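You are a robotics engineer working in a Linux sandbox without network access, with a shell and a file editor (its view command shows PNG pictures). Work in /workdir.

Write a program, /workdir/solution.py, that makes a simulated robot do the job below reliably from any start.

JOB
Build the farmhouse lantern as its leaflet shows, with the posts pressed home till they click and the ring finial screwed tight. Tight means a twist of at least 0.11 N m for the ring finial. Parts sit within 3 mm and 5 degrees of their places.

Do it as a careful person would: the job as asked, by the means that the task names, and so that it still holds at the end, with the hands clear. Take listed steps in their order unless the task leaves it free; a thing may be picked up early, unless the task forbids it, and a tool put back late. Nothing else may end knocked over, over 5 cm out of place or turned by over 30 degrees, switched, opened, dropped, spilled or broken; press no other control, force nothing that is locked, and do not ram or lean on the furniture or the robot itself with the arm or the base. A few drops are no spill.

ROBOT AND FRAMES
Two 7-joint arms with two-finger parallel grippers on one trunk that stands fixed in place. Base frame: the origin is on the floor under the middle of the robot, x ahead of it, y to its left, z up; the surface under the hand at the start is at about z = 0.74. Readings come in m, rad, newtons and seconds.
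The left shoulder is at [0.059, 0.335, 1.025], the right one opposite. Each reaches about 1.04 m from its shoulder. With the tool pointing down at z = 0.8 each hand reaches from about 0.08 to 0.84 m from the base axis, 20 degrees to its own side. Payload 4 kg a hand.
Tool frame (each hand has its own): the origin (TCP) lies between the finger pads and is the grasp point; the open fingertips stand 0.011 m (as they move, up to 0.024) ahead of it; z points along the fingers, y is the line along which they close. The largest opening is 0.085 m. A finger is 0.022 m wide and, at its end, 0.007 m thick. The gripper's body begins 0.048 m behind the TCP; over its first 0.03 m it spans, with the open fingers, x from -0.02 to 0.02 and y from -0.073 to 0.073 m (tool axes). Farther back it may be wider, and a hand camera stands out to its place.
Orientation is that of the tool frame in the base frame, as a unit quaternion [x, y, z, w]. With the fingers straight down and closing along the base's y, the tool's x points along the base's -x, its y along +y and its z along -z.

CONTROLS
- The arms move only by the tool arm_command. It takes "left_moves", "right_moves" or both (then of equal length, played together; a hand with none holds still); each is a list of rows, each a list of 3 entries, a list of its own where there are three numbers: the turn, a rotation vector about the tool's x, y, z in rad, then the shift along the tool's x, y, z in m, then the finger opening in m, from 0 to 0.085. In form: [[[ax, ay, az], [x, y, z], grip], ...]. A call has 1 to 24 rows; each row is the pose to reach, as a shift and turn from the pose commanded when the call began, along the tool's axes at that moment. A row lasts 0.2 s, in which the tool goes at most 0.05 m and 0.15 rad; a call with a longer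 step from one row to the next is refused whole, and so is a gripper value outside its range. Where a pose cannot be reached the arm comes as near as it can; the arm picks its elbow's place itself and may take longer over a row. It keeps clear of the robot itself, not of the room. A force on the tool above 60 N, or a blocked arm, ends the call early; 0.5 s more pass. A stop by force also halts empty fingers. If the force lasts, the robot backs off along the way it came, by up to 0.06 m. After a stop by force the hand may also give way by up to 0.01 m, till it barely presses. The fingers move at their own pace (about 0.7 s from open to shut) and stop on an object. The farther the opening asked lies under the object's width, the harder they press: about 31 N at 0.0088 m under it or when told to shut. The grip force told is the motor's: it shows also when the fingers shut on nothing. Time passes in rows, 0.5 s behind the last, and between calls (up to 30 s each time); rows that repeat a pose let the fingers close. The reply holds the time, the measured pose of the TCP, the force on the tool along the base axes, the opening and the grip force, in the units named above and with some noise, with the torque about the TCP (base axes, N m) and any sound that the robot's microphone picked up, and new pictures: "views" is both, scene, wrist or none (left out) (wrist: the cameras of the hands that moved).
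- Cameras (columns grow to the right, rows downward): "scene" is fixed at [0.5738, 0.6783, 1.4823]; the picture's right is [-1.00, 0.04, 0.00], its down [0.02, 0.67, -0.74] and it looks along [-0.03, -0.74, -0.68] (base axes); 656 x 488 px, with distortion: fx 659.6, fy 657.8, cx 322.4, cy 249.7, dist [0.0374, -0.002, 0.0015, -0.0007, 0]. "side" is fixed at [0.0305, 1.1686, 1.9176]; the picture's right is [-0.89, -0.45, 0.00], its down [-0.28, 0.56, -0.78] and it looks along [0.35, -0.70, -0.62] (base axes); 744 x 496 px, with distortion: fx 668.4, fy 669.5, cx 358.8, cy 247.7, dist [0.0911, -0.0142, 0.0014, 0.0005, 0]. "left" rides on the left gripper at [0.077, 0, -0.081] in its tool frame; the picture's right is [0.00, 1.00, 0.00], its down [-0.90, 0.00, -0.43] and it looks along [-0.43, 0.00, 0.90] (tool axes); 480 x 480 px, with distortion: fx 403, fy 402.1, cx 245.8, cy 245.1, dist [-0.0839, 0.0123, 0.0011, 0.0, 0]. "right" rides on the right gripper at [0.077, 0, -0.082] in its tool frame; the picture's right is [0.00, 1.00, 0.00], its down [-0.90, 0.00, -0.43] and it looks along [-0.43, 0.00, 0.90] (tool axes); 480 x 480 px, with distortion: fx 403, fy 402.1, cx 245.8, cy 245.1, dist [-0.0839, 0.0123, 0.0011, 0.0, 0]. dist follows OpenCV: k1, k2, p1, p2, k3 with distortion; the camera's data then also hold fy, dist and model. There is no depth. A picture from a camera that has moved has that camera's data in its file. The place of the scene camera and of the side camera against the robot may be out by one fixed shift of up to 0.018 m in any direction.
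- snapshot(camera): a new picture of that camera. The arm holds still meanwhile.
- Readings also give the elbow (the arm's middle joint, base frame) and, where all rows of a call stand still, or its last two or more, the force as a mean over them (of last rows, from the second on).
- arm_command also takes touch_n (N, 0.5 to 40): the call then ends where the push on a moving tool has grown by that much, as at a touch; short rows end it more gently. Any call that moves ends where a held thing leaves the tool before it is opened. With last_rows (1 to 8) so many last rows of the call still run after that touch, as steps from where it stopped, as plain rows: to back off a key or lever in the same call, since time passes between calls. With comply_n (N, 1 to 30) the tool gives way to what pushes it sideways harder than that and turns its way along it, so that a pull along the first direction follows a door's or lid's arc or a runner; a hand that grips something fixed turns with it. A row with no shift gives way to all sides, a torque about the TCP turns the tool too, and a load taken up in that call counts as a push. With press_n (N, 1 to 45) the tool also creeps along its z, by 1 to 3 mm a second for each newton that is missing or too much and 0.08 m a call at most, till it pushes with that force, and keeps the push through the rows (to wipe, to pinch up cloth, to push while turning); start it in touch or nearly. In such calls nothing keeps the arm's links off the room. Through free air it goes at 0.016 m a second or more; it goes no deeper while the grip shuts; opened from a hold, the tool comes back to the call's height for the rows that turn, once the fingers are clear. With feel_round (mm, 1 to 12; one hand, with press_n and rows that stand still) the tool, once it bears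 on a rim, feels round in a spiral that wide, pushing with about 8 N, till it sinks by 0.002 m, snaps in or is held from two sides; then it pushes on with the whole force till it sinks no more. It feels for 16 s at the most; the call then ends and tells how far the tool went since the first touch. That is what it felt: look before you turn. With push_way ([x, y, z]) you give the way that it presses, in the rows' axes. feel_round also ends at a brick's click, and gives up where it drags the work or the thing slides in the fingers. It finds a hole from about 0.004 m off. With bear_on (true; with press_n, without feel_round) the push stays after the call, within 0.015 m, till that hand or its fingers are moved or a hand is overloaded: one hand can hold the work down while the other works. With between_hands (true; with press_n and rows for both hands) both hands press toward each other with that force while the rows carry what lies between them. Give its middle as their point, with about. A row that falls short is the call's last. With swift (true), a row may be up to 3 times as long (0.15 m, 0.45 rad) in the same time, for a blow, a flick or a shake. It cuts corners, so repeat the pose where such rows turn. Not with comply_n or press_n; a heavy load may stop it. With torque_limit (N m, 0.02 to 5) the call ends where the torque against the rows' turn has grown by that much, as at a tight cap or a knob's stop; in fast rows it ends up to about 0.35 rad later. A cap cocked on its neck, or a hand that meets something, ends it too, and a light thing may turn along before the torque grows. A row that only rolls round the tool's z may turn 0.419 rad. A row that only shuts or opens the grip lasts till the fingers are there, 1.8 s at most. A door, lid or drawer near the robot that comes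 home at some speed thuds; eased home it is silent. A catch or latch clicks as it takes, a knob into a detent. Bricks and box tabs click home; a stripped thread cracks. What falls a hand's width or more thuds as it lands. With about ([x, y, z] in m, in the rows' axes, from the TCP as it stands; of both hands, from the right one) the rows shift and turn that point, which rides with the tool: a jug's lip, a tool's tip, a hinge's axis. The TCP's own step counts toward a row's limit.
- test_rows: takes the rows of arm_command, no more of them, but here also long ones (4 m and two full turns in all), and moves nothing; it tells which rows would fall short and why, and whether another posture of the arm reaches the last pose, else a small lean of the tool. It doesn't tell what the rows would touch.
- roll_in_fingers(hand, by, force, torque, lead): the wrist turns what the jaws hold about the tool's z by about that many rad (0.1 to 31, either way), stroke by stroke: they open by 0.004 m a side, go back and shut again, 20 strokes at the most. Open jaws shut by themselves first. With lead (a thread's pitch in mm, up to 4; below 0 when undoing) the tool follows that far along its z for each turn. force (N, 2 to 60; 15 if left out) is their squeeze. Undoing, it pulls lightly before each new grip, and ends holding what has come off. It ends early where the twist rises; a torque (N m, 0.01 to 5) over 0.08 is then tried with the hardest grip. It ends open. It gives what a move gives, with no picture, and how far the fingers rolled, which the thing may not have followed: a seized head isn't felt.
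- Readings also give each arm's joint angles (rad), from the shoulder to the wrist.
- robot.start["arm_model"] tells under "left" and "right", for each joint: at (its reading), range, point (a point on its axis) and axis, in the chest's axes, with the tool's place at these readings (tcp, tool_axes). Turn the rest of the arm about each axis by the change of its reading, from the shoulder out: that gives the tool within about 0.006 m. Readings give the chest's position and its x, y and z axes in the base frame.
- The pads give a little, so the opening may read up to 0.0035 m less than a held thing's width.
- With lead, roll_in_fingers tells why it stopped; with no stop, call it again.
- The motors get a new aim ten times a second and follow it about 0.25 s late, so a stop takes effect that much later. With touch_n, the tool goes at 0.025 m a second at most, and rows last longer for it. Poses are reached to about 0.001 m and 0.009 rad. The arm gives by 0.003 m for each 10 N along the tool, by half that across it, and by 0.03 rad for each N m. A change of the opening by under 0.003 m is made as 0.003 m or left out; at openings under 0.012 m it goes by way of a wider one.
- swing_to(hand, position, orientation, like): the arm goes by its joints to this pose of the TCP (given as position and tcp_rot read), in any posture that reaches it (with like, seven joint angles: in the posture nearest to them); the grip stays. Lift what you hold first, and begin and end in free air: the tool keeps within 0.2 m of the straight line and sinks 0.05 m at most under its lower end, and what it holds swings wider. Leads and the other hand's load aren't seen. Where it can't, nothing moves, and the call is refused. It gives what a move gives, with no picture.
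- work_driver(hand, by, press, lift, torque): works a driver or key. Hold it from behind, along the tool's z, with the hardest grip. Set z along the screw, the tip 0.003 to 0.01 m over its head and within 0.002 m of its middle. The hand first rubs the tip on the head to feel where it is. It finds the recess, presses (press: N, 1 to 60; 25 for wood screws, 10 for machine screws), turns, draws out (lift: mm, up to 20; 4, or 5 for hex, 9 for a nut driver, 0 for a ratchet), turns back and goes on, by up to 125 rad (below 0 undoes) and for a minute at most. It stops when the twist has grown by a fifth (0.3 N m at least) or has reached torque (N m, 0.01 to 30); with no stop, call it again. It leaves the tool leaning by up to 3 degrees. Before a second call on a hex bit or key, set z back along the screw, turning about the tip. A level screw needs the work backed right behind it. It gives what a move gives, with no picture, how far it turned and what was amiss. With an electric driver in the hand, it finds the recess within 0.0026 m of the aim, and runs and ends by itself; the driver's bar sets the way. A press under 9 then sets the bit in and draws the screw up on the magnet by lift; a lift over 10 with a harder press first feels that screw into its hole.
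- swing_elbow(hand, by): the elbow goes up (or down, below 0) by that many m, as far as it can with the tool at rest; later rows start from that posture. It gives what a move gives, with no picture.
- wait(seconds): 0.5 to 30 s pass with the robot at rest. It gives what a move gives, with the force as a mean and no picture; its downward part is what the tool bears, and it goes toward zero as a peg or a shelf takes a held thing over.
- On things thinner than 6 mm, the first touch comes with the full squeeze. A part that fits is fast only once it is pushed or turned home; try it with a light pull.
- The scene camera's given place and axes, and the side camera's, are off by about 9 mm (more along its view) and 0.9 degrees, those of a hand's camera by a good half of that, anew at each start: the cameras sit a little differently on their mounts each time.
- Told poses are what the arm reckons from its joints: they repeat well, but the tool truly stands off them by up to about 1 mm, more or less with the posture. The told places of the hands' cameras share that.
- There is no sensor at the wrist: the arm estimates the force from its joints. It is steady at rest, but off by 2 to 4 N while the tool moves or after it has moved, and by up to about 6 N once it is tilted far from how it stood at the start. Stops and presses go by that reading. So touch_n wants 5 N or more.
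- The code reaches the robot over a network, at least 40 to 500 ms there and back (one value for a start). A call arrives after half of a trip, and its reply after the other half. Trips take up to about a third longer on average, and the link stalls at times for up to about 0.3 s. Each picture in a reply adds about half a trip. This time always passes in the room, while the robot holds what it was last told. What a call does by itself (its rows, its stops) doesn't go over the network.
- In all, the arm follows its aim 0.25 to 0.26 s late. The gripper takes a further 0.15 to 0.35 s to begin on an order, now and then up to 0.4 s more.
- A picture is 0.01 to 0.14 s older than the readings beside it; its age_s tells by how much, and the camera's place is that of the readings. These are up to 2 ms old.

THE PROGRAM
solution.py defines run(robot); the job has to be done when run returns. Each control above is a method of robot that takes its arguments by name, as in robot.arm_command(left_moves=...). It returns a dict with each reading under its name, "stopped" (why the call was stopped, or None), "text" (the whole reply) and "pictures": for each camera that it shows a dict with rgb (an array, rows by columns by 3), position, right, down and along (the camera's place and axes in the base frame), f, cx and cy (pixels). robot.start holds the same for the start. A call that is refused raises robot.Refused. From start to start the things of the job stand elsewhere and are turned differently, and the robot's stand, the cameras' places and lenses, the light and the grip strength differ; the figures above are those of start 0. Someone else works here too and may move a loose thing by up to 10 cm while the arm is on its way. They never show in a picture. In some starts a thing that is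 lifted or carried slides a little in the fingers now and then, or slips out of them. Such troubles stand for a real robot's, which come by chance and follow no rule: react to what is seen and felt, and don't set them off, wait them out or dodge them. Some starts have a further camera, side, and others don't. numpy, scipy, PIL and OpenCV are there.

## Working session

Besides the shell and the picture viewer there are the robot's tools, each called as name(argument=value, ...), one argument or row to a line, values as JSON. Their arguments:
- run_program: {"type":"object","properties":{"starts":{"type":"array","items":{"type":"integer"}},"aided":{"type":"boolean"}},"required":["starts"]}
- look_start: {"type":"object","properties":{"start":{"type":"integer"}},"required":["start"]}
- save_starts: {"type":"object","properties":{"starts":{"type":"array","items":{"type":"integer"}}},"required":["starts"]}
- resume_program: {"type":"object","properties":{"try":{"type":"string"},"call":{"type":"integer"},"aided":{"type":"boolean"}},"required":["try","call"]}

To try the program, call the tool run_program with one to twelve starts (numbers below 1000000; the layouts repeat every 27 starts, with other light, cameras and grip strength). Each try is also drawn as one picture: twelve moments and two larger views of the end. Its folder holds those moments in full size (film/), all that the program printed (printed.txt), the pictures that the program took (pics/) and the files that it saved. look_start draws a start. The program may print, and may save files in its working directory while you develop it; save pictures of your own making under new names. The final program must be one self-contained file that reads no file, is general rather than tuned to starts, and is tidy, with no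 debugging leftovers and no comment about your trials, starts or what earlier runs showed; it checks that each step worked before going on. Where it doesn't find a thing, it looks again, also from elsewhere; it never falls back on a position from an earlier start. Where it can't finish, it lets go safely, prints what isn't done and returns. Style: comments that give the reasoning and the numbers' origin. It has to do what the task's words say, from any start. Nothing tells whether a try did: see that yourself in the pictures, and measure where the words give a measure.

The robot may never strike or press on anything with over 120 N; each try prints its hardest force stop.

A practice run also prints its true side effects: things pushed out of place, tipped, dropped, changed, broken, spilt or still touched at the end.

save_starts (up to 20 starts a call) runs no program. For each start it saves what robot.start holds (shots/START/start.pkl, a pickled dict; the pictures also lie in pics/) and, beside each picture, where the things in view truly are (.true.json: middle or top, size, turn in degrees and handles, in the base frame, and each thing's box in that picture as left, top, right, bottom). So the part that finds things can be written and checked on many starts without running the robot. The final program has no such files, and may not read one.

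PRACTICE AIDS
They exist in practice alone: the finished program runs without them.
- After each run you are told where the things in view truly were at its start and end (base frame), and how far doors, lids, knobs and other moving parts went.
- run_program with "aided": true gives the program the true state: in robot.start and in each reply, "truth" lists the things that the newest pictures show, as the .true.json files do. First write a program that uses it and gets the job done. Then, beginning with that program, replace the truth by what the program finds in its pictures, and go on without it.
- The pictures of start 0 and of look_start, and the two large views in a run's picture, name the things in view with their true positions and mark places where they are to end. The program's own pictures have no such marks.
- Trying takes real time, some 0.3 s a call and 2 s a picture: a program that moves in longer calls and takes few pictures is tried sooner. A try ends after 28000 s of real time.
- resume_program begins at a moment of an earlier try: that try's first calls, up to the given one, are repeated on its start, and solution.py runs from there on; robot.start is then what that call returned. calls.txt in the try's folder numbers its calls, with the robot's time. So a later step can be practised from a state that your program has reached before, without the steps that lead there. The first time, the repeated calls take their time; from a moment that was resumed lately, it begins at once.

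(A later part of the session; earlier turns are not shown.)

```bash
cd /workdir; cat src/c_parts.py src/g_plan.py
```

```text
# ------------------------------------------------------------------------------------------
# The kit. All measures are in mm, taken from close pictures of the parts and from the jaws.
# ------------------------------------------------------------------------------------------

PITCH = 52.0          # sockets, dowels and panels lie this far from the lantern's axis
POST_LENGTH = 130.0   # from shoulder to top, without tenon and dowel
CHIMNEY_TOP = 65.3    # above the roof's lip
STUD_TOP = 83.0
CORNERS = [(a * PITCH, b * PITCH) for a in (1, -1) for b in (1, -1)]


def base_shape():
    """Origin: the middle of the top face."""
    s = Shape()
    s.loft(rectangle(68, 68, -24), rectangle(68, 68, 0), "high")
    s.loft(circle(27.8, -12), circle(27.8, 0), "high", hole=True)
    for x, y in CORNERS:
        s.loft(rectangle(6.4, 6.4, -12, x, y), rectangle(6.4, 6.4, 0, x, y), "high", hole=True)
    return s


def holder_shape():
    s = Shape(dark=True)
    s.loft(circle(27, 0), circle(27, 26))
    s.dark = False
    s.loft(circle(24, 4), circle(24, 26), "high", hole=True)
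    return s


def wreath_shape():
    s = Shape(dark=True, leaves=4)
    s.torus(37, 8, shift(0, 0, 8), 96)
    return s


def candle_shape():
    s = Shape()
    s.loft(circle(23.4, 0), circle(23.4, 78))
    return s


def post_shape():
    """Origin: the shoulder over the tenon. Each side has a groove 7.2 wide and 4 deep."""
    s = Shape()
    side = np.array([[10, -10, 0], [10, -3.6, 0], [6, -3.6, 0], [6, 3.6, 0], [10, 3.6, 0]])
    loop = np.vstack([apply(turn(Z * k * np.pi / 2), side) for k in range(4)])
    s.loft(loop, loop + Z * POST_LENGTH, solid=False)
    for x, y, _ in rectangle(6.8, 6.8, 0):
        s.solid(box(3.2, 3.2, 0, POST_LENGTH, x, y))
    s.solid(box(6, 6, 0, POST_LENGTH))
    s.loft(rectangle(5.5, 5.5, -11), rectangle(6, 6, 0), "low sides")
    s.loft(circle(4, POST_LENGTH), circle(4, POST_LENGTH + 8), "sides")
    s.solid(circle(4, POST_LENGTH + 8, count=8), circle(2.5, POST_LENGTH + 11, count=8))
    return s


def panel_shape():
    """Origin: the middle of the lower edge; x is across. Bars 10 x 6, diagonals 7 x 4."""
    s = Shape(dark=True)
    outline = np.array([(0, -43.5, 0), (0, 43.5, 0), (0, 45.5, 2), (0, 45.5, 129), (0, -45.5, 129), (0, -45.5, 2)])
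    s.loft(outline - 3 * X, outline + 3 * X, solid=False)
    for sign in (1, -1):
        for window in ([(-31.3, -54.5), (31.3, -54.5), (0, -6.4)], [(35.5, -48.1), (35.5, 48.1), (4.2, 0)]):
            loop = np.array([(0, sign * y, 64.5 + sign * z) for y, z in window])
            for i, half in enumerate((3, 2, 2)):
                a, b = loop[i], loop[(i + 1) % 3]
                for face in (X, -X):
                    s.edge(a + half * face, b + half * face, np.cross(X, b - a), face)
        s.solid(box(3, 5, 2, 129, 0, sign * 40.5))
        s.solid(box(3, 43.5, 59.5 + sign * 59.5, 69.5 + sign * 59.5))
        s.solid([(x, sign * y, 64.5 + y * 54.5 / 35.5 + z) for x in (2, -2) for y in (35.5, -35.5) for z in (6.4, -6.4)])
    return s


def frame_shape():
    s = Shape()
    s.loft(rectangle(68, 68, 0), rectangle(68, 68, 12), solid=False)
    s.loft(rectangle(40, 40, 0), rectangle(40, 40, 12), "high", hole=True)
    for x, y in CORNERS:
        s.loft(circle(4.55, 0, x, y), circle(4.55, 12, x, y), "high", hole=True)
    for side in (54, -54):
        s.solid(box(68, 14, 0, 12, 0, side))
        s.solid(box(14, 68, 0, 12, side, 0))
    return s


def roof_shape():
    """Origin: the middle of the lip's underside."""
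    s = Shape(dark=True)
    eave, verge, neck = rectangle(56, 56, 8), rectangle(56, 56, 11.5), rectangle(16, 16, 42)
    s.loft(rectangle(38.7, 38.7, 0), rectangle(38.7, 38.7, 8), "low sides")
    s.loft(eave, verge, "low sides", above=neck)
    s.loft(verge, neck, "low sides", below=eave)
    s.loft(neck, rectangle(16, 16, CHIMNEY_TOP), "high sides")
    s.dark = False
    s.loft(circle(3, CHIMNEY_TOP), circle(3, STUD_TOP - 1), "sides")
    return s


def disc_shape():
    s = Shape()
    s.loft(circle(25, 1), circle(25, 8.5), above=circle(23.5, 10))
    s.loft(circle(25, 8.5), circle(23.5, 10), "high", below=circle(25, 1))
    s.loft(circle(3.5, 0), circle(3.5, 10), "high", hole=True)
    return s


def finial_shape():
    """Origin: the middle of the foot's underside; the ring lies in the x-z plane."""
    s = Shape(dark=True)
    s.torus(18, 3.3, shift(0, 0, 32.3) @ turn(X * np.pi / 2), 48)
    s.loft(circle(11, 0, count=24), circle(8, 13.5, count=24))
    return s


def fingertip(opening):
    """How far the fingertips stand ahead of the TCP: they swing on links 57 mm long."""
    return (24 - 57 + np.sqrt(57 ** 2 - (opening / MM / 2 - 6) ** 2)) * MM


class Grasp:
    """T is the tool's pose in the part's frame; cost is how much less sure it is than the best."""

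    def __init__(self, T, width, cost):
        self.T, self.width, self.cost = T, width, cost


def pinch(point, closing, width, bites, leans, approach=-Z, cost=0.0, corner=0.0):
    """Grasps that shut along closing on a point, with the fingertips so far beyond it (the first
    of the bites is best), and the hand leaning about that line by these degrees, either way.
    With corner, a leaning pad has the point that far toward its lower side, to spare the board."""
    grasps = []
    for way in (closing, -closing):
        square = pose(np.c_[np.cross(way, approach), way, approach], np.array(point) * MM)
        for lean in sorted({sign * lean for lean in leans for sign in (1, -1)}):
            for rank, bite in enumerate(bites):
                T = square @ turn(Y * lean * DEG) @ shift(np.sign(lean) * corner * MM, 0, bite * MM - fingertip(width * MM))
                grasps.append(Grasp(T, width * MM, cost + 0.5 * rank + (lean / 25) ** 2))
    return grasps


class Kind:
    """What is known of one sort of part beforehand.
    turns:   how many turns about its z leave it the same (0: it is round)
    rests:   the directions in it that can point down when it lies still, the proper one first
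    grasps:  those in which it can be set into the lantern
    lifts:   further grasps, for when it has fallen over
    entry:   how far above its seat it first meets the lantern
    feet:    the points that meet the lantern first
    early:   how far above its seat the way straight down ends
    play:    how far it can sit off the middle of its seat
    cant:    by how many degrees it can lean there, which helps an arm at full stretch"""

    def __init__(self, name, shape, colour, turns, rests, grasps=(), lifts=(), entry=0.0, feet=((0, 0, 0),), early=0.0,
                 play=0.5, cant=3.0):
        self.name, self.shape, self.colour, self.turns = name, shape, colour, turns
        self.grasps, self.lifts = list(grasps), list(lifts) + list(grasps)
        self.rests = [swing(unit(down), -Z) for down in rests]
        self.entry, self.feet, self.early, self.play = entry * MM, np.array(feet) * MM, early * MM, play * MM
        self.cant = cant * DEG
        self.spins = np.array([turn(Z * 2 * np.pi * k / (turns or 24)) for k in range(turns or 24)])

    @property
    def on_board(self):
        """Lots of ways to leave it on the bare board, the best lot first. What is tall and thin
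        stands only in a rack. What lies is easiest to stand up later if its top points at the robot."""
        size = np.ptp(self.shape.corners, axis=0)
        standing = [turn(Z * yaw * DEG) for yaw in range(0, 360 // (self.turns or 360), 30)] * int(size[2] < 4 * size.min())
        lying = [turn(Z * yaw * DEG) @ rest for yaw in range(0, 360, 30) for rest in self.rests[1:]]
        return [lot for lot in (standing, [T for T in lying if unit(T[:2, 2])[0] < -0.8], lying) if lot]

    def nearest(self, T, like):
        """The pose that puts the part where T does, turned about its axis to be most like another."""
        yaw = yaw_of(inv(T) @ like)
        return T @ turn(Z * (yaw - wrap(yaw, 2 * np.pi / self.turns) if self.turns else yaw))


SLIGHT, STEEP = (0, 7, 14, 22), (0, 7, 14, 22, 30, 40, 50)

BASE = Kind("base", base_shape(), "white", 4, [-Z])
HOLDER = Kind("candle holder", holder_shape(), "black", 0, [-Z, X],
              pinch((0, 0, 21), Y, 54, (5, 3), SLIGHT),
              pinch((0, 0, 13), Y, 54, (8,), STEEP, X) + pinch((0, 0, 5), Y, 54, (4,), STEEP, Z),
              entry=12, play=0.8)
# The finger inside the wreath meets the holder's rim, so the wreath drops the last 12.5 mm.
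WREATH = Kind("wreath", wreath_shape(), "green", 0, [-Z],
              pinch((0, 37, 8), Y, 18, (4, 2.5), SLIGHT), entry=16, early=12.5, play=3)
CANDLE = Kind("candle", candle_shape(), "white", 0, [-Z, X],
              pinch((0, 0, 58), Y, 46.7, (16, 10), STEEP),
              pinch((0, 0, 14), Y, 46.7, (10,), SLIGHT, X) + pinch((0, 0, 45), Y, 46.7, (10,), STEEP, X),
              entry=22.5)
POST = Kind("post", post_shape(), "white", 4, [-Z, X],
            pinch((0, 0, 110), Y, 20, (18,), STEEP),
            pinch((0, 0, 45), Y, 20, (7, 4), SLIGHT, X) + pinch((0, 0, 20), Y, 20, (6, 3), SLIGHT, X, cost=1),
            entry=11, feet=[(0, 0, -11)], play=0.3)
PANEL = Kind("panel", panel_shape(), "black", 2, [-Z, X],
             pinch((0, 0, 122), X, 6, (14,), STEEP),
             pinch((0, 0, 5), Z, 10, (2,), (0,), X, cost=1) + pinch((0, 40.5, 55), Y, 10, (2,), (0,), X)
             + pinch((0, -40.5, 55), Y, 10, (2,), (0,), X),
             entry=POST_LENGTH, feet=[(0, 43, 0), (0, -43, 0)])
FRAME = Kind("top frame", frame_shape(), "white", 4, [-Z],
             pinch((0, 54, 7), Y, 28, (3.5, 1.5, 0), SLIGHT + (30,)),
             entry=11, feet=[(x, y, 0) for x, y in CORNERS])
ROOF = Kind("roof", roof_shape(), "black", 4, [-Z, (0.8, 0, 0.6)],
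            pinch((0, 0, 56), Y, 32, (8, 5), STEEP + (65, 80, 95)),
            entry=8, feet=rectangle(38, 38, 0), play=1.2)
DISC = Kind("disc", disc_shape(), "white", 0, [-Z],
            pinch((0, 0, 5), Y, 50, (5, 3, 1.5), SLIGHT), entry=STUD_TOP - CHIMNEY_TOP)
# The finial is held square on, so that a roll of the wrist turns it. Its thread is 6 turns of 1 mm.
FINIAL = Kind("ring finial", finial_shape(), "black", 2, [-Z, (0, 1, 0.155)],
              pinch((0, 0, 32.3), Y, 6.6, (17,), (0,)),
              [grasp for skew in (0, 30, -30) for grasp in pinch((0, 0, 32.3), apply(turn(Y * skew * DEG), X), 42.6, (3.5, 2),
                                                                 (0, 15, 22, 30, 38), Y, cost=abs(skew) / 30, corner=7.5)]
              + pinch((0, 0, 26.8), Z, 53.6, (3, 1), (0, 15), Y, cost=1),
              entry=STUD_TOP - CHIMNEY_TOP - 10, early=6.3, cant=4.5)


# ------------------------------------------------------------------------------------------
# Choosing ways and grasps
# ------------------------------------------------------------------------------------------

CLEAR = 25 * MM   # swings begin and end this far from everything: the arm's model is good to 6 mm


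class Way:
    """A straight way from a tight place into the clear, and the least gap of the hand along it."""

    def __init__(self, tools, joints, gap):
        self.tools, self.joints, self.gap = tools, joints, gap


class Space:
    """The room as one hand finds it, with a given opening and perhaps a load (solids, and their
    pose in the tool's frame)."""

    LEVERS = np.array([1.0, 1.0, 0.75, 0.75, 0.45, 0.45, 0.15])   # how far a joint's radian moves things

    def __init__(self, hand, room, opening, load=None):
        self.hand, self.room, self.solids, self.load = hand, room, hand_solids(opening), load

    def gaps(self, tool, places, enough=CLEAR):
        """The gap of the robot's own parts, and that of the load too. The arm keeps 15 mm more."""
        arm = self.room.distances(self.hand.balls(places, tool)).min() - self.hand.GIRTH - 15 * MM
        own = self.room.gap(self.solids, tool, min(arm, enough))
        return own, self.room.gap(self.load.solids, tool @ self.load.T, own) if self.load else own

    def gap(self, tool, joints):
        return self.gaps(tool, self.hand.forward(joints)[0][0])[1]

    def way_out(self, tool, joints, direction, pivot=None, least=0.0, worst=0.0):
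        """The way along a direction till all is clear, at least so far. None if the arm can't
        follow it or the hand's gap falls under worst."""
        steps = np.arange(0, 0.3, 8 * MM)[:, None] * direction
        tools = np.array([shift(step) @ tool for step in steps])
        tools = self.hand.eased(tools, steps + (tool[:3, 3] if pivot is None else pivot), 25 * DEG)
        tightest = CLEAR
        for k, T in enumerate(tools):
            joints = self.hand.following(T, joints)
            if joints is None:
                return None
            own, both = self.gaps(T, self.hand.forward(joints)[0][0])
            tightest = min(tightest, own)
            if tightest < worst:
                return None
            if both >= CLEAR and norm(steps[k]) >= least:
                return Way(list(tools[:k + 1]), joints, tightest)
        return None

    def free(self, start, goal, margin):
        """Whether a swing is clear, and direct enough for swing_to to make it as one."""
        places, tools = self.hand.forward(np.linspace(start, goal, int(np.abs(goal - start) @ self.LEVERS / 0.01) + 2))
        path = tools[:, :3, 3]
        chord = path[-1] - path[0]
        nearest = path[0] + np.clip((path - path[0]) @ chord / (chord @ chord + 1e-9), 0, 1)[:, None] * chord
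        if norm(path - nearest).max() > 0.16 or path[:, 2].min() < min(path[0, 2], path[-1, 2]) - 0.035:
            return False
        # Nothing on the hand moves faster than the corners of a box round it and its load.
        corners = np.einsum("nij,kj->nki", tools[:, :3, :3], box(0.1, 0.1, -0.3, 0.15)) + path[:, None]
        gone = np.r_[0, np.cumsum(norm(np.diff(corners, axis=0)).max(1))]
        k = 0
        while k < len(tools):
            gap = self.gaps(tools[k], places[k], 0.07)[1]
            if gap < margin:
                return False
            k = max(k + 1, np.searchsorted(gone, gone[k] + gap - margin + 6 * MM) - 1)
        return True

    def route(self, start, goal):
        """The postures to swing through, by way of raised and drawn-in ones where need be, or None."""
        first, last = (self.gap(self.hand.forward(q)[1][0], q) for q in (start, goal))
        if last < 14 * MM:
            return None
        margin = min(15 * MM, first - 5 * MM, last - 5 * MM)
        if self.free(start, goal, margin):
            return [goal]
        ends = np.array([start, (start + goal) / 2, goal])
        lifts = [(0, -up, 0, bend, 0, 0, 0) for up, bend in ((0.15, 0.08), (0.35, 0.1), (0.6, 0.2), (0.5, 0.6))]
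        chance = np.random.default_rng(0).normal((0, -0.3, 0, 0.2, 0, 0, 0), (0.2, 0.15, 0.1, 0.2, 0.2, 0.3, 0.2), (8, 7))
        vias = [self.hand.parked, *(ends[:, None] + np.vstack([lifts, chance])).reshape(-1, 7)]
        for q, tool in zip(ends, self.hand.forward(ends)[1]):
            vias += [self.hand.following(self.hand.eased(raised(tool, up), tool[:3, 3] + up * Z, 30 * DEG), q) for up in (0.06, 0.12, 0.2)]
        stops = [start, goal] + [q for q in vias if q is not None and (np.abs(q) < self.hand.limits - 0.05).all() and q[3] > 0.25
                                 and self.gap(self.hand.forward(q)[1][0], q) >= CLEAR]

        def effort(i, j):
            return (i != j) * (1 + np.abs(stops[i] - stops[j]).max())

        queue, reached = [(0.0, 0.0, [0])], set()
        while queue:
            _, spent, path = heapq.heappop(queue)
            here = path[-1]
            if here in reached or (here and not self.free(stops[path[-2]], stops[here], margin)):
                continue
            if here == 1:
                return [stops[k] for k in path[1:]]
            reached.add(here)
            for k in set(range(len(stops))) - reached:
                heapq.heappush(queue, (spent + effort(here, k) + effort(k, 1), spent + effort(here, k), path + [k]))
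        return None


class Stance:
    """A hand at a part: the part's pose T (turned to suit the grasp), the opening of the empty
    fingers, the way back along them, and the way up with the part."""

    def __init__(self, T, opening, back, up, cost):
        self.T, self.opening, self.back, self.up, self.cost = T, opening, back, up, cost


class Site:
    """A place where a hand is to take or leave a part, which is to go straight up or down for so far."""

    SLACKS = ((10 * MM, 0.0), (6 * MM, 0.3), (3.5 * MM, 1.0))   # between pad and part, and the cost of so little

    def __init__(self, hand, kind, grasps, T, straight, bodies):
        self.hand, self.kind, self.grasps, self.poses = hand, kind, grasps, T @ kind.spins
        self.without, self.within = Room(bodies), Room(bodies + [Body(kind.shape.solids, T)])
        self.pivot = apply(T, kind.feet.mean(0))
        self.tools = self.poses[None] @ np.array([grasp.T for grasp in grasps])[:, None]
        ways = np.stack([self.tools, raised(self.tools, straight)], 2)
        leant = hand.eased(ways, self.pivot + np.outer([0, straight], Z), kind.cant)
        joints, strains = hand.postures(leant.reshape(-1, 2, 4, 4))
        self.joints = joints[:, 0].reshape(len(grasps), -1, 7)
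        self.strains = strains.reshape(len(grasps), -1) + 2 * np.abs(leant - ways).max((2, 3, 4)) / DEG
        self.chosen = {}

    def appraise(self, g, s):
        grasp, tool, joints = self.grasps[g], self.tools[g, s], self.joints[g, s]
        load = Body(self.kind.shape.solids, inv(grasp.T))
        if Space(self.hand, self.without, grasp.width).gap(tool, joints) < 0.8 * MM:
            return None
        options = []
        for slack, cost in self.SLACKS:
            opening = min(grasp.width + 2 * slack, WIDE_OPEN)
            gap = Space(self.hand, self.within, opening).gap(tool, joints)
            options += [(cost + tightness(gap), opening)] * bool(gap > 0.8 * MM)
        for cost, opening in sorted(options):
            back = Space(self.hand, self.within, opening).way_out(tool, joints, -tool[:3, 2], least=70 * MM, worst=0.8 * MM)
            if back:
                up = Space(self.hand, self.without, grasp.width, load).way_out(tool, joints, Z, self.pivot, worst=0.8 * MM)
                return up and Stance(self.poses[s], opening, back, up, self.strains[g, s] + cost + tightness(up.gap))
        return None

    def best(self, g):
        """A good stance for a grasp. None costs less than its strain, which ends the search."""
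        if g not in self.chosen:
            best = None
            for tried, s in enumerate(np.argsort(self.strains[g])):
                if self.strains[g, s] >= (best.cost - 0.1 * tried if best else np.inf):
                    break
                stance = self.appraise(g, s)
                if stance and (best is None or stance.cost < best.cost):
                    best = stance
            self.chosen[g] = best
        return self.chosen[g]


def tightness(gap):
    """Poses of parts are good to about 1 mm, so gaps begin to matter at 4 mm."""
    return (max(4 * MM - gap, 0) / (2 * MM)) ** 2


class Plan:
    """Which hand takes which part how, and how it leaves it."""

    def __init__(self, hand, part, grasp, take, leave):
        self.hand, self.part, self.grasp, self.take, self.leave = hand, part, grasp, take, leave


def crossing(scene, hand, part):
    """A hand that reaches across the lantern is in the other's way."""
    return 2.0 * ((part.T[1, 3] - scene.base.T[1, 3]) * hand.side < -0.08)


def best_plan(scene, hands, parts, grasps, goals, straight):
    """The cheapest plan to bring one of these parts to one of these poses, or None."""
    kind, choices = parts[0].kind, []
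    for hand in hands:
        ends = [Site(hand, kind, grasps, goal, straight, scene.obstacles(*parts[:len(parts) == 1])) for goal in goals]
        for part in parts:
            origin = Site(hand, kind, grasps, part.T, 20 * MM, scene.obstacles(part))
            choices += [(crossing(scene, hand, part) + grasp.cost, origin.strains[g].min() + end.strains[g].min(), g, part, origin, end)
                        for end in ends for g, grasp in enumerate(grasps)]
    best, least = None, np.inf
    for cost, strain, g, part, origin, end in sorted(choices, key=lambda choice: choice[0] + choice[1]):
        if cost + strain >= least - 0.2:
            break
        take = origin.best(g)
        leave = take and end.best(g)
        if leave and cost + take.cost + leave.cost < least:
            best, least = Plan(origin.hand, part, grasps[g], take, leave), cost + take.cost + leave.cost
    return best


def held_plan(scene, hand, goals, straight):
    """The cheapest plan to leave what a hand holds, as it holds it, at one of these poses, or None."""
    part = hand.load
    grasp = Grasp(inv(part.local), part.width, 0.0)
    stances = [Site(hand, part.kind, [grasp], goal, straight, scene.obstacles(part)).best(0) for goal in goals]
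    leave = min(filter(None, stances), key=lambda stance: stance.cost, default=None)
    return leave and Plan(hand, part, grasp, None, leave)


def meetings(hands, grips, middle):
    """Poses of a part at which both hands, in these grips, reach it at ease from their own sides,
    with the joint angles of both. Low ones come first, since a fall from there does less harm."""
    left, right = grips if hands[0].side > 0 else grips[::-1]
    facing = swing(left[:3, 2] - right[:3, 2], -Y) @ shift(-middle)
    places = [(x, y, z) for x in (0.42, 0.52) for y in (-0.2, 0, 0.2) for z in (0.92, 1.02, 1.12)]
    poses = np.array([shift(place) @ turn(Y * roll * DEG) @ facing for place in places for roll in range(0, 360, 30)])
    (one, strain), (two, other_strain) = (hand.postures((poses @ grip)[:, None]) for hand, grip in zip(hands, grips))
    costs = strain + other_strain + 8 * poses[:, 2, 3]
    return [(poses[k], one[k, 0], two[k, 0]) for k in np.argsort(costs)[:40] if np.isfinite(costs[k])]


def handover_plans(scene, hands, part, goal, straight):
    """Two plans, in which one hand lifts a fallen part and the other takes it over; or None."""
    kind, bodies, pairs = part.kind, scene.obstacles(part), []

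    def stances(hand, grasps, T, height):
        site = Site(hand, kind, grasps, T, height, bodies)
        found = [(grasp, site.best(g)) for g, grasp in enumerate(grasps) if grasp.cost < 4.1]
        return sorted(((grasp.cost + stance.cost, grasp, stance) for grasp, stance in found if stance), key=lambda f: f[0])

    for both in (hands, hands[::-1]):
        firsts = stances(both[0], kind.lifts, part.T, 20 * MM)[:12]
        seconds = stances(both[1], kind.grasps, goal, straight)[:8] if firsts else []
        pairs += [(a[0] + b[0], both, a, b, spin) for a in firsts for b in seconds for spin in kind.spins[::1 if kind.turns else 3]]
    for _, (giver, taker), (_, first, take), (_, second, leave), spin in sorted(pairs, key=lambda pair: pair[0]):
        grips = first.T, spin @ second.T
        shut = first.width, second.width
        open_ = [min(width + 14 * MM, WIDE_OPEN) for width in shut]
        if any(Room([Body(hand_solids(a), grips[0])]).gap(hand_solids(b), grips[1], CLEAR) < 4 * MM
               for a, b in (shut, (shut[0], open_[1]), (open_[0], shut[1]))):
            continue
        for T, *joints in meetings((giver, taker), grips, kind.shape.middle):
            tools, held = [T @ grip for grip in grips], Body(kind.shape.solids, T)
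            if Space(giver, Room(bodies), shut[0], Body(held.solids, inv(grips[0]))).gap(tools[0], joints[0]) < CLEAR:
                continue

            def way(k, hand, other, padding, worst):
                room = Room(bodies + [held] + other.limbs(joints[1 - k], tools[1 - k], shut[1 - k], padding))
                return Space(hand, room, open_[k]).way_out(tools[k], joints[k], -tools[k][:3, 2], least=70 * MM, worst=worst)

            back = way(0, giver, taker, 0.0, 2 * MM) and way(1, taker, giver, 0.0, 2 * MM) and way(1, taker, giver, 20 * MM, -np.inf)
            if back:
                return (Plan(giver, part, first, take, Stance(T, open_[0], None, Way(tools[:1], joints[0], CLEAR), 0.0)),
                        Plan(taker, part, second, Stance(T @ spin, open_[1], back, None, 0.0), leave))
    return None
```

```bash
cd /workdir; cat src/h_align.py src/i_work.py
```

```text
# ------------------------------------------------------------------------------------------
# Measuring a part against the lantern
# ------------------------------------------------------------------------------------------

class Seat:
    """Where a part belongs: at an offset from the part that carries it."""

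    def __init__(self, kind, anchor, offset):
        self.kind, self.anchor, self.offset = kind, anchor, offset

    @property
    def T(self):
        return self.anchor.T @ self.offset

    def error(self, T):
        """A part's pose, counted from this seat."""
        return inv(self.kind.nearest(self.T, T)) @ T

    def holds(self, T):
        """Whether a part at this pose sits right: within the job's 3 mm and 5 degrees, less what a fit may err."""
        error = self.error(T)
        return norm(error[:2, 3]) < max(2.5 * MM, self.kind.play + 1.5 * MM) and abs(error[2, 3]) < 2.8 * MM and norm(rotvec(error)) < 4.5 * DEG


class Gauge:
    """Fits a part and the lantern together to the pictures of both hands. Each camera then
    measures the one against the other, so that errors in its own pose all but cancel, and the
    second camera supplies the depth that the first one lacks."""

    def __init__(self, scene, seat, part, chain):
        self.scene, self.seat, self.part = scene, seat, part
        self.base = Unknown(scene.levelled(scene.base.T), [0.1 * DEG, 0.1 * DEG, 2 * DEG], [3 * MM, 3 * MM, 1.5 * MM])
        self.chains = {scene.base: [self.base]}
        for other in scene.fitted(POST, FRAME, seat.anchor.kind):
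            if other is not part:
                play = other.kind.play
                sigmas = [0.1 * DEG, 0.1 * DEG, play / (50 * MM)], [play, play, 0.3 * MM]
                self.chains[other] = [self.base, other.local, Unknown(np.eye(4), *sigmas)]
        self.seat_chain = self.chains[seat.anchor] + [seat.offset]
        self.chains[part] = chain or self.seat_chain + [Unknown(np.eye(4), 3 * DEG, 3 * MM)]

    def sights(self, views, only=None):
        """The sights of each part. The first view's told pose sets the frame."""
        eyes = [backwards(views[0].chain)] + [backwards(shaken(view, 0.15 * DEG, 1.2 * MM)) for view in views[1:]]
        bodies = {part: Body(part.kind.shape.solids, product(self.chains.get(part, [part.T]))) for part in self.scene.parts}
        return {part: [Sight(view, part.kind.shape, eye + chain, [body for p, body in bodies.items() if p is not part])
                       for view, eye in zip(views, eyes)]
                for part, chain in self.chains.items() if only is None or part in only}

    def doubt(self, views):
        """How well these views would tell the part's feet from where they have to go."""
        shown = self.sights(views, [self.part, self.seat.anchor] + self.scene.fitted(POST))
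        return doubt(sum(shown.values(), []), backwards(self.seat_chain) + self.chains[self.part], self.part.kind.feet)

    def measure(self, views, reaches):
        """Fit, and tell how well the part and the lantern agree with the pictures."""
        shown = self.sights(views)
        fit(sum(shown.values(), []), reaches)
        own = shown.pop(self.part)
        self.agreement, self.lantern = agreement(own), agreement(sum(shown.values(), []))
        return self

    def slides(self, views):
        """Poses in the hand, after a slide between the pads, that fit better than their neighbours."""
        tool, *grip = self.chains[self.part]
        local, down = product(grip), unit(-tool[2, :3] * [1, 0, 1])
        slid = Unknown(np.eye(4), 1, 1)
        self.chains[self.part] = [tool, slid, local]
        sights = self.sights(views, [self.part])[self.part]
        self.chains[self.part] = [tool, *grip]
        steps, scores = np.arange(-8, 36) * MM, []
        for step in steps:
            slid.T = shift(step * down)
            scores.append(agreement(sights, 1.5))
        best = steps[np.argmax(scores)]
        return [shift(best * down) @ local] if abs(best) > 1.5 * MM else []

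    def adopt(self):
        """Take the result over into the scene."""
        self.scene.base.local = self.base.T
        for part, chain in self.chains.items():
            if part.host is self.scene.base:
                part.local = upright([*product(chain[1:])[:2, 3], part.local[2, 3]], yaw_of(product(chain[1:])))
        self.part.local = product(self.chains[self.part][1 if self.part.host else 0:])


# ------------------------------------------------------------------------------------------
# Getting about, looking round, taking and leaving parts
# ------------------------------------------------------------------------------------------

TOUCH = 6   # N; the force estimate wanders by up to 4 N in a move


class Worker:
    """Both hands and what they know of the table."""

    def __init__(self, robot):
        self.line = Robot(robot)
        self.hands = self.left, self.right = self.line.hands
        self.scene = Scene(table_height=0.74)
        self.first_views = [hand.view(hand.lens) for hand in self.hands]

    # -- moving --

    def space(self, hand, others=None, opening=None):
        """The room of a hand. others stands for the other arm, if that is not to be taken as it is."""
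        load = hand.load and Body(hand.load.kind.shape.solids, hand.load.local)
        bodies = self.scene.obstacles(hand.load) + (hand.other.bodies(20 * MM) if others is None else others)
        return Space(hand, Room(bodies), hand.opening if opening is None else opening, load)

    def get_clear(self, hand):
        """Draw a hand out of a tight place: straight up with a load, else as best it goes."""
        space = self.space(hand, hand.other.bodies())
        if space.gap(hand.T, hand.joints) > CLEAR - 5 * MM:
            return
        back = -hand.T[:3, 2]
        pivot = apply(hand.load.T, hand.load.kind.feet.mean(0)) if hand.load else None
        ways = [space.way_out(hand.T, hand.joints, direction, pivot, worst=-np.inf)
                for direction in ([Z] if hand.load else [back, Z, unit(back + Z)])]
        way = max(filter(None, ways), key=lambda way: way.gap, default=None)
        hand.play(way.tools[1:] if way else [raised(hand.T, k * 10 * MM) for k in range(1, 9)])

    def travel(self, hand, tool, joints, make_room=True):
        """Bring a hand to a pose in the clear, parking the other one if that is in the way."""
        self.get_clear(hand)
        route = self.space(hand).route(hand.joints, joints)
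        if route is None and make_room:
            self.park(hand.other)
            route = self.space(hand).route(hand.joints, joints)
        if route is None:
            raise Mishap(f"the {hand.name} hand has no clear way")
        if len(route) == 1 and np.abs(joints - hand.joints).max() < 0.25:
            hand.glide(tool)
            return
        for via in route[:-1]:
            hand.swing_to(hand.forward(via)[1][0], via)
        hand.swing_to(tool, joints)

    def park(self, hand):
        if np.abs(hand.joints - hand.parked).max() > 0.1:
            self.travel(hand, hand.forward(hand.parked)[1][0], hand.parked, make_room=False)

    def reach_in(self, tools, costs, opening, favourite):
        """Lower the empty fingers of the hand that can do it best to one of these poses. Returns that hand."""
        choices = [(cost + (hand is not favourite), tool, joints, hand) for hand in self.hands
                   for cost, tool, joints in self.reachable(hand, tools, costs)]
        for _, tool, joints, hand in sorted(choices, key=lambda choice: choice[0]):
            way = self.space(hand, [], opening).way_out(tool, joints, Z, worst=0.5 * MM)
            if way:
                self.get_clear(hand)
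                hand.grip(opening)
                if self.space(hand, opening=opening).way_out(tool, joints, Z, worst=way.gap - 0.1 * MM) is None:
                    self.park(hand.other)
                self.travel(hand, way.tools[-1], way.joints)
                if hand.glide(tool, step=4 * MM, touch_n=TOUCH):
                    raise Mishap("the fingers met something on their way down")
                return hand
        raise Mishap("no hand reaches there")

    @staticmethod
    def reachable(hand, tools, costs):
        """Those of the poses that a hand reaches, with their joint angles and whole cost, cheapest first."""
        joints, strains = hand.postures(np.array(tools)[:, None])
        costs = strains + costs + 0.15 * np.abs(joints[:, 0] - hand.joints).max(1)
        return [(costs[k], tools[k], joints[k, 0]) for k in np.argsort(costs) if np.isfinite(costs[k])]

    # -- looking round --

    def see(self, target, distance=0.45, yaw=0, lean=25, hand=None):
        """A view of a point from about this side, by default with the free hand on its side; [] if there is none."""
        hand = hand or (self.left if target[1] > self.scene.board[1, 3] + 0.05 else self.right)
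        hand = hand.other if hand.load else hand
        changes = np.array([(d, y, n) for d in (0, 1, 2) for y in (-2, -1, 0, 1, 2) for n in (-1, 0, 1, 2)])
        tools = [hand.aimed(target, distance + 0.05 * d, (yaw + 20 * y) * DEG, (lean + 10 * n) * DEG) for d, y, n in changes]
        space = self.space(hand, others=[], opening=WIDE_OPEN)
        for _, tool, joints in self.reachable(hand, tools, (changes ** 2).sum(1)):
            if space.gap(tool, joints) >= CLEAR:
                self.get_clear(hand)
                hand.grip(WIDE_OPEN)
                self.travel(hand, tool, joints)
                return [hand.look()]
        return []

    def sweeps(self, near=None):
        """Views of the table, a few at a time, each lot from other sides than the last. The cameras
        take in 0.5 m from a height of 0.45 m."""
        if near is not None:
            yield self.see(np.array([*near[:2], self.scene.board[2, 3]]), 0.4)
        for x, yaw, lean in ((0, 0, 25), (-0.12, 40, 35), (0.08, -40, 45)):
            yield sum((self.see(apply(self.scene.board, (x, y, 0)), 0.45, yaw, lean) for y in (-0.32, -0.05, 0.25)), [])

    def find_base(self, views):
        scene = self.scene
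        found = scene.seek(BASE, views, but=[p for p in scene.parts if scene.base in (p, p.host)])
        if found and scene.base is None:
            scene.base = Part(BASE, found[0])
            scene.parts.append(scene.base)
        elif found:
            scene.base.local = scene.levelled(found[0])
        return bool(found)

    def survey(self):
        """Find the base, calibrate the cameras on it, and find the other parts."""
        scene = self.scene
        views = list(self.first_views)
        wide = next((lot for lot in self.sweeps() if self.find_base(lot)), None)
        if wide is None:
            raise Mishap("the base is not to be seen")
        for hand in self.hands[::-1]:
            for yaw, lean in ((-70, 55), (20, 10)):
                views += self.see(scene.base.T[:3, 3], 0.33, hand.side * yaw, lean, hand)
        if scene.calibrate(wide + views) < 0.5:
            raise Mishap("the views of the base disagree")
        scene.find_board(wide + views)
        scene.take_stock(wide)
        self.search()
        scene.stands = [Body(STANDS[p.kind], p.T) for p in scene.loose() if p.kind in STANDS and tilt_of(p.T) < 5 * DEG]

    def search(self, near=None):
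        """Look for the missing parts, from more and more sides. Meanwhile the hands keep high."""
        scene, views, sweeps = self.scene, [], self.sweeps(near)
        while scene.missing() and (lot := next(sweeps, None)) is not None:
            views += lot
            for part in scene.loose():
                if any(scene.gone(part, view) for view in lot):
                    scene.parts.remove(part)
            scene.take_stock(views, fallen=True)
        scene.wary = False

    def find_lantern(self):
        """Look at the lantern from two sides and follow it, if it has been moved. Returns the views."""
        scene = self.scene
        target = scene.base.T[:3, 3] + 0.05 * Z
        views = self.see(target, 0.4, -50, 50) + self.see(target, 0.4, 50, 50)
        if not (scene.follow_lantern(views) or self.find_base(views) and scene.follow_lantern(views)):
            raise Mishap("the lantern is not to be seen")
        return views

    def strike(self, part):
        """Strike a part from the scene, to be looked for again."""
        self.scene.last_seen = part.middle
        self.scene.parts.remove(part)
        if part.host in self.hands:
            part.host.load = None

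    def lose(self, part, why):
        """Give up a try at a part. Unless it is held, where it lies is now in doubt."""
        if part.host not in self.hands:
            self.strike(part)
        raise Mishap(why)

    def check_on(self, part, view):
        """Bring a loose part's pose up to date, and make sure that the others in view lie as they did."""
        scene = self.scene
        T, edges = scene.refine(part.kind, part.T, [view], [part], spread=2.5 * MM)
        if edges < 0.55 and verdict(scene.scans([view], part.kind, part), part.kind.shape, T)[0] < 0.4:
            self.lose(part, f"the {part.kind.name} is no longer where it was")
        part.local = T
        for other in scene.loose():
            if other is not part and scene.gone(other, view):
                self.lose(other, f"the {other.kind.name} is no longer where it was")

    # -- taking --

    def approach(self, plan):
        self.get_clear(plan.hand)
        plan.hand.grip(plan.take.opening)
        self.travel(plan.hand, plan.take.back.tools[-1], plan.take.back.joints, make_room=plan.part.host is None)

    def close_on(self, plan, look):
        """Close in on a part and shut the fingers, looking again on the way, since someone may move it."""
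        hand, part, grasp = plan.hand, plan.part, plan.grasp

        def square():
            return part.kind.nearest(part.T, plan.take.T) @ grasp.T

        for back in (42 * MM, 0, 0):
            look()
            tool = hand.eased(backed(square(), back), part.T[:3, 3], part.kind.cant)
            if apart(hand.T, tool)[0] > 1 * MM and hand.glide(tool, step=5 * MM, touch_n=TOUCH + 2):
                # Round a flat part the fingertips come within 1 mm of the board, and may touch it.
                if apart(hand.T, square())[0] < 2.5 * MM:
                    break
                self.lose(part, f"the fingers met something on the way to the {part.kind.name}")
        hand.grip(0.0)
        if not grasp.width - 3.5 * MM < hand.opening < grasp.width + 3 * MM:
            hand.grip(plan.take.opening)
            self.lose(part, f"the fingers didn't shut on the {part.kind.name}")
        # The pads have centred and squared the part; along them it stays where it was.
        off = to_six(inv(hand.T) @ square())
        part.host, part.local, part.width = hand, from_six(off * [0, 1, 0, 1, 0, 1]) @ inv(grasp.T), hand.opening
        hand.load = part

    def take(self, plan):
        self.close_on(plan, lambda: self.check_on(plan.part, plan.hand.look()))
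        self.get_clear(plan.hand)

    def hand_over(self, first, second, seat):
        """Lift a part with one hand and pass it to the other."""
        giver, part = first.hand, first.part

        def look():
            part.local = product(self.gauge_held(part, seat).chains[part][1:])

        self.approach(first)
        self.take(first)
        self.park(second.hand)
        self.travel(giver, first.leave.up.tools[-1], first.leave.up.joints)
        self.approach(second)
        self.close_on(second, look)
        giver.load = None
        giver.grip(first.leave.opening)
        giver.glide(backed(giver.T, 70 * MM), step=8 * MM)
        self.park(giver)

    def move_aside(self, part):
        """Put a part, held or not, on a bare spot of the board, upright if a hand can manage that."""
        scene, kind = self.scene, part.kind
        side = np.clip(part.T[1, 3] - scene.board[1, 3], -0.22, 0.22)
        spots = [spot for view in self.see(apply(scene.board, (-0.03, side, 0))) for spot in scene.bare_spots(view)]
        for poses in kind.on_board:
            goals = [scene.resting(kind, shift(spot) @ T @ shift(-kind.shape.middle)) for spot in spots for T in poses]
            plan = held_plan(scene, part.host, goals, 10 * MM) if part.host else best_plan(scene, self.hands, [part], kind.lifts, goals, 10 * MM)
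            if plan:
                break
        else:
            raise Mishap(f"the {kind.name} can't be put on a bare spot")
        hand = plan.hand
        if not part.host:
            self.approach(plan)
            self.take(plan)
        self.travel(hand, plan.leave.up.tools[-1], plan.leave.up.joints)
        down = plan.leave.T @ inv(part.local)
        if not hand.glide(raised(down, 4 * MM), step=2.5 * MM, touch_n=TOUCH):
            hand.glide(raised(down, -2 * MM), step=1 * MM, touch_n=TOUCH)
        self.let_go(hand, plan.leave.opening)
        part.local = plan.leave.T
        self.check_on(part, hand.look())

    # -- setting in --

    def viewpoint(self, plan, seat, ways):
        """Where the free hand sees best how the part meets its seat, out of the way of these moves."""
        hand, observer, kind = plan.hand, plan.hand.other, seat.kind
        passing = [body for way in ways for T in way.tools[::6] + way.tools[-1:]
                   for body in hand.limbs(way.joints, T, plan.leave.opening, 20 * MM)]
        passing += [Body(kind.shape.solids, T @ inv(plan.grasp.T)) for T in plan.leave.up.tools[::5]]
        passing += [Body(ROLLING_HAND, plan.leave.up.tools[0], 20 * MM)] * (kind is FINIAL)
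        space = self.space(observer, passing, WIDE_OPEN)
        over = raised(plan.leave.T, kind.entry - kind.early + 3 * MM)
        target, held = apply(over, kind.feet.mean(0)), over @ plan.grasp.T
        screens = hand.limbs(plan.leave.up.joints, held, plan.grasp.width)
        own = View(hand.lens, [held, hand.mount], [Body(finger_solids(int(plan.grasp.width / MM)), held)])
        gauge = Gauge(self.scene, seat, plan.part, [held, Unknown(np.eye(4), *self.SLIP), inv(plan.grasp.T)])
        tools = [observer.aimed(target, distance, yaw * DEG, lean * DEG)
                 for distance in (0.2, 0.27, 0.35) for yaw in range(-120, 121, 20) for lean in (55, 75, 95)]
        best, least = None, np.inf
        for cost, tool, joints in self.reachable(observer, [observer.T] + tools, np.r_[-0.5, np.zeros(len(tools))]):
            if cost < min(least - 2, 6) and space.gap(tool, joints) >= CLEAR:
                side = View(observer.lens, [tool, observer.mount], screens + [Body(finger_solids(85), tool)])
                cost += gauge.doubt([own, side]) / (0.03 * MM)
                if cost < least:
                    best, least = (tool, joints), cost
        return best

    def watch(self, plan, seat, ways):
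        """Post the free hand beside the seat. False if it can't stand anywhere."""
        observer = plan.hand.other
        viewpoint = self.viewpoint(plan, seat, ways)
        if viewpoint is None:
            self.park(observer)
        elif apart(viewpoint[0], observer.T)[0] > 2 * MM:
            self.get_clear(observer)
            observer.grip(WIDE_OPEN)
            self.travel(observer, *viewpoint, make_room=False)
        return viewpoint is not None

    SLIP = [1 * DEG, 4 * DEG, 1 * DEG], [3 * MM, 0.6 * MM, 4 * MM]   # the pads leave three ways to slide

    def gauge_held(self, part, seat):
        """Measure how a held part sits in the fingers."""
        hand = part.host
        views = [hand.look(), hand.other.look()]

        def gauge(local, reach):
            chain = [views[0].chain[0], Unknown(np.eye(4), *self.SLIP), local]
            return Gauge(self.scene, seat, part, chain).measure(views, np.geomspace(reach, 1.5, 7))

        best = gauge(part.local, 7)
        # Long edges look the same after a slide along them, so try the slides one by one.
        for local in best.slides(views):
            best = max(best, gauge(local, 5), key=lambda gauge: gauge.agreement)
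        if best.agreement < 0.3:
            raise Mishap(f"the {part.kind.name} isn't in the fingers as it was")
        return best

    def align(self, part, seat):
        """Measure a held part against its seat."""
        gauge = self.gauge_held(part, seat)
        if gauge.lantern < 0.45:
            raise Mishap("the lantern is no longer where it was")
        gauge.adopt()

    def holding(self, part, seat, height):
        """The tool pose that holds a part so high over its seat."""
        goal = raised(part.kind.nearest(seat.T, part.T), height)
        return part.host.eased(goal @ inv(part.local), apply(goal, part.kind.feet.mean(0)), 20 * DEG)

    def height(self, part, seat):
        return seat.error(part.T)[2, 3]

    def lower(self, part, seat, start, end, step, aside=(0, 0, 0)):
        """Move a held part down along its seat's axis. True if it touched something."""
        heights = np.linspace(start, end, max(int(abs(start - end) / step + 0.9), 1) + 1)[1:]
        return part.host.play([shift(aside) @ self.holding(part, seat, h) for h in heights], touch_n=TOUCH)

    def sink(self, part, seat, aside):
        """Lower a part from just over the rim till it touches. True if that was at the seat."""
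        kind = part.kind
        stops = np.array([kind.entry + 2 * MM, kind.entry - 3 * MM, 3 * MM, -4 * MM])
        stops = np.maximum(stops, kind.early) if kind.early else stops
        for start, end, step in zip(stops, stops[1:], (1 * MM, 5 * MM, 1 * MM)):
            if start > end and self.lower(part, seat, start, end, step, aside * (start > kind.entry)):
                break
        # After a touch the hand gives way by up to 2 mm; the nearest rim is 8 mm above a seat.
        return self.height(part, seat) < kind.early + (2.4 if kind.early else 4.2) * MM

    def insert(self, part, seat):
        """Each entry meets the rim with its own chance error, so a second one from a hair to the
        side mostly goes in where the first didn't."""
        hand, over = part.host, part.kind.entry + 4 * MM
        self.align(part, seat)
        hand.glide(self.holding(part, seat, self.height(part, seat)), step=5 * MM)
        stops = np.linspace(self.height(part, seat), over, 4)
        for start, end in zip(stops, stops[1:]):
            if self.lower(part, seat, start, end, 5 * MM):
                raise Mishap(f"the {part.kind.name} met something over its seat")
        for attempt in range(8):
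            if attempt % 2 == 0:
                self.align(part, seat)
            aside = 0.15 * MM * attempt * level(2.4 * attempt)
            hand.glide(shift(aside) @ self.holding(part, seat, over - 2 * MM), step=2 * MM)
            if self.sink(part, seat, aside):
                return
            self.lower(part, seat, self.height(part, seat), over, 5 * MM)
        raise Mishap(f"the {part.kind.name} doesn't go in")

    def let_go(self, hand, opening):
        """Open, and draw back along the fingers."""
        hand.load.pass_to(None)
        hand.load = None
        hand.grip(opening)
        self.get_clear(hand)

    def gauge_free(self, part, seat, views):
        """Measure a part that stands at or near its seat. False if it isn't there."""
        at = Seat(seat.kind, seat.anchor, inv(seat.anchor.T) @ part.kind.nearest(seat.T, part.T))
        gauge = Gauge(self.scene, at, part, None).measure(views, np.geomspace(6, 1.5, 7))
        if gauge.agreement > 0.4:
            gauge.adopt()
        return gauge.agreement > 0.4

    def count_in(self, part, seat):
        """From now on a part that sits right goes with the base."""
        home = part.kind.nearest(seat.T, part.T)
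        error = inv(home) @ part.T
        offset = np.clip(error[:3, 3], -part.kind.play, part.kind.play) * [1, 1, 0]
        part.host, part.local = self.scene.base, inv(self.scene.base.T) @ home @ upright(offset, yaw_of(error))
```

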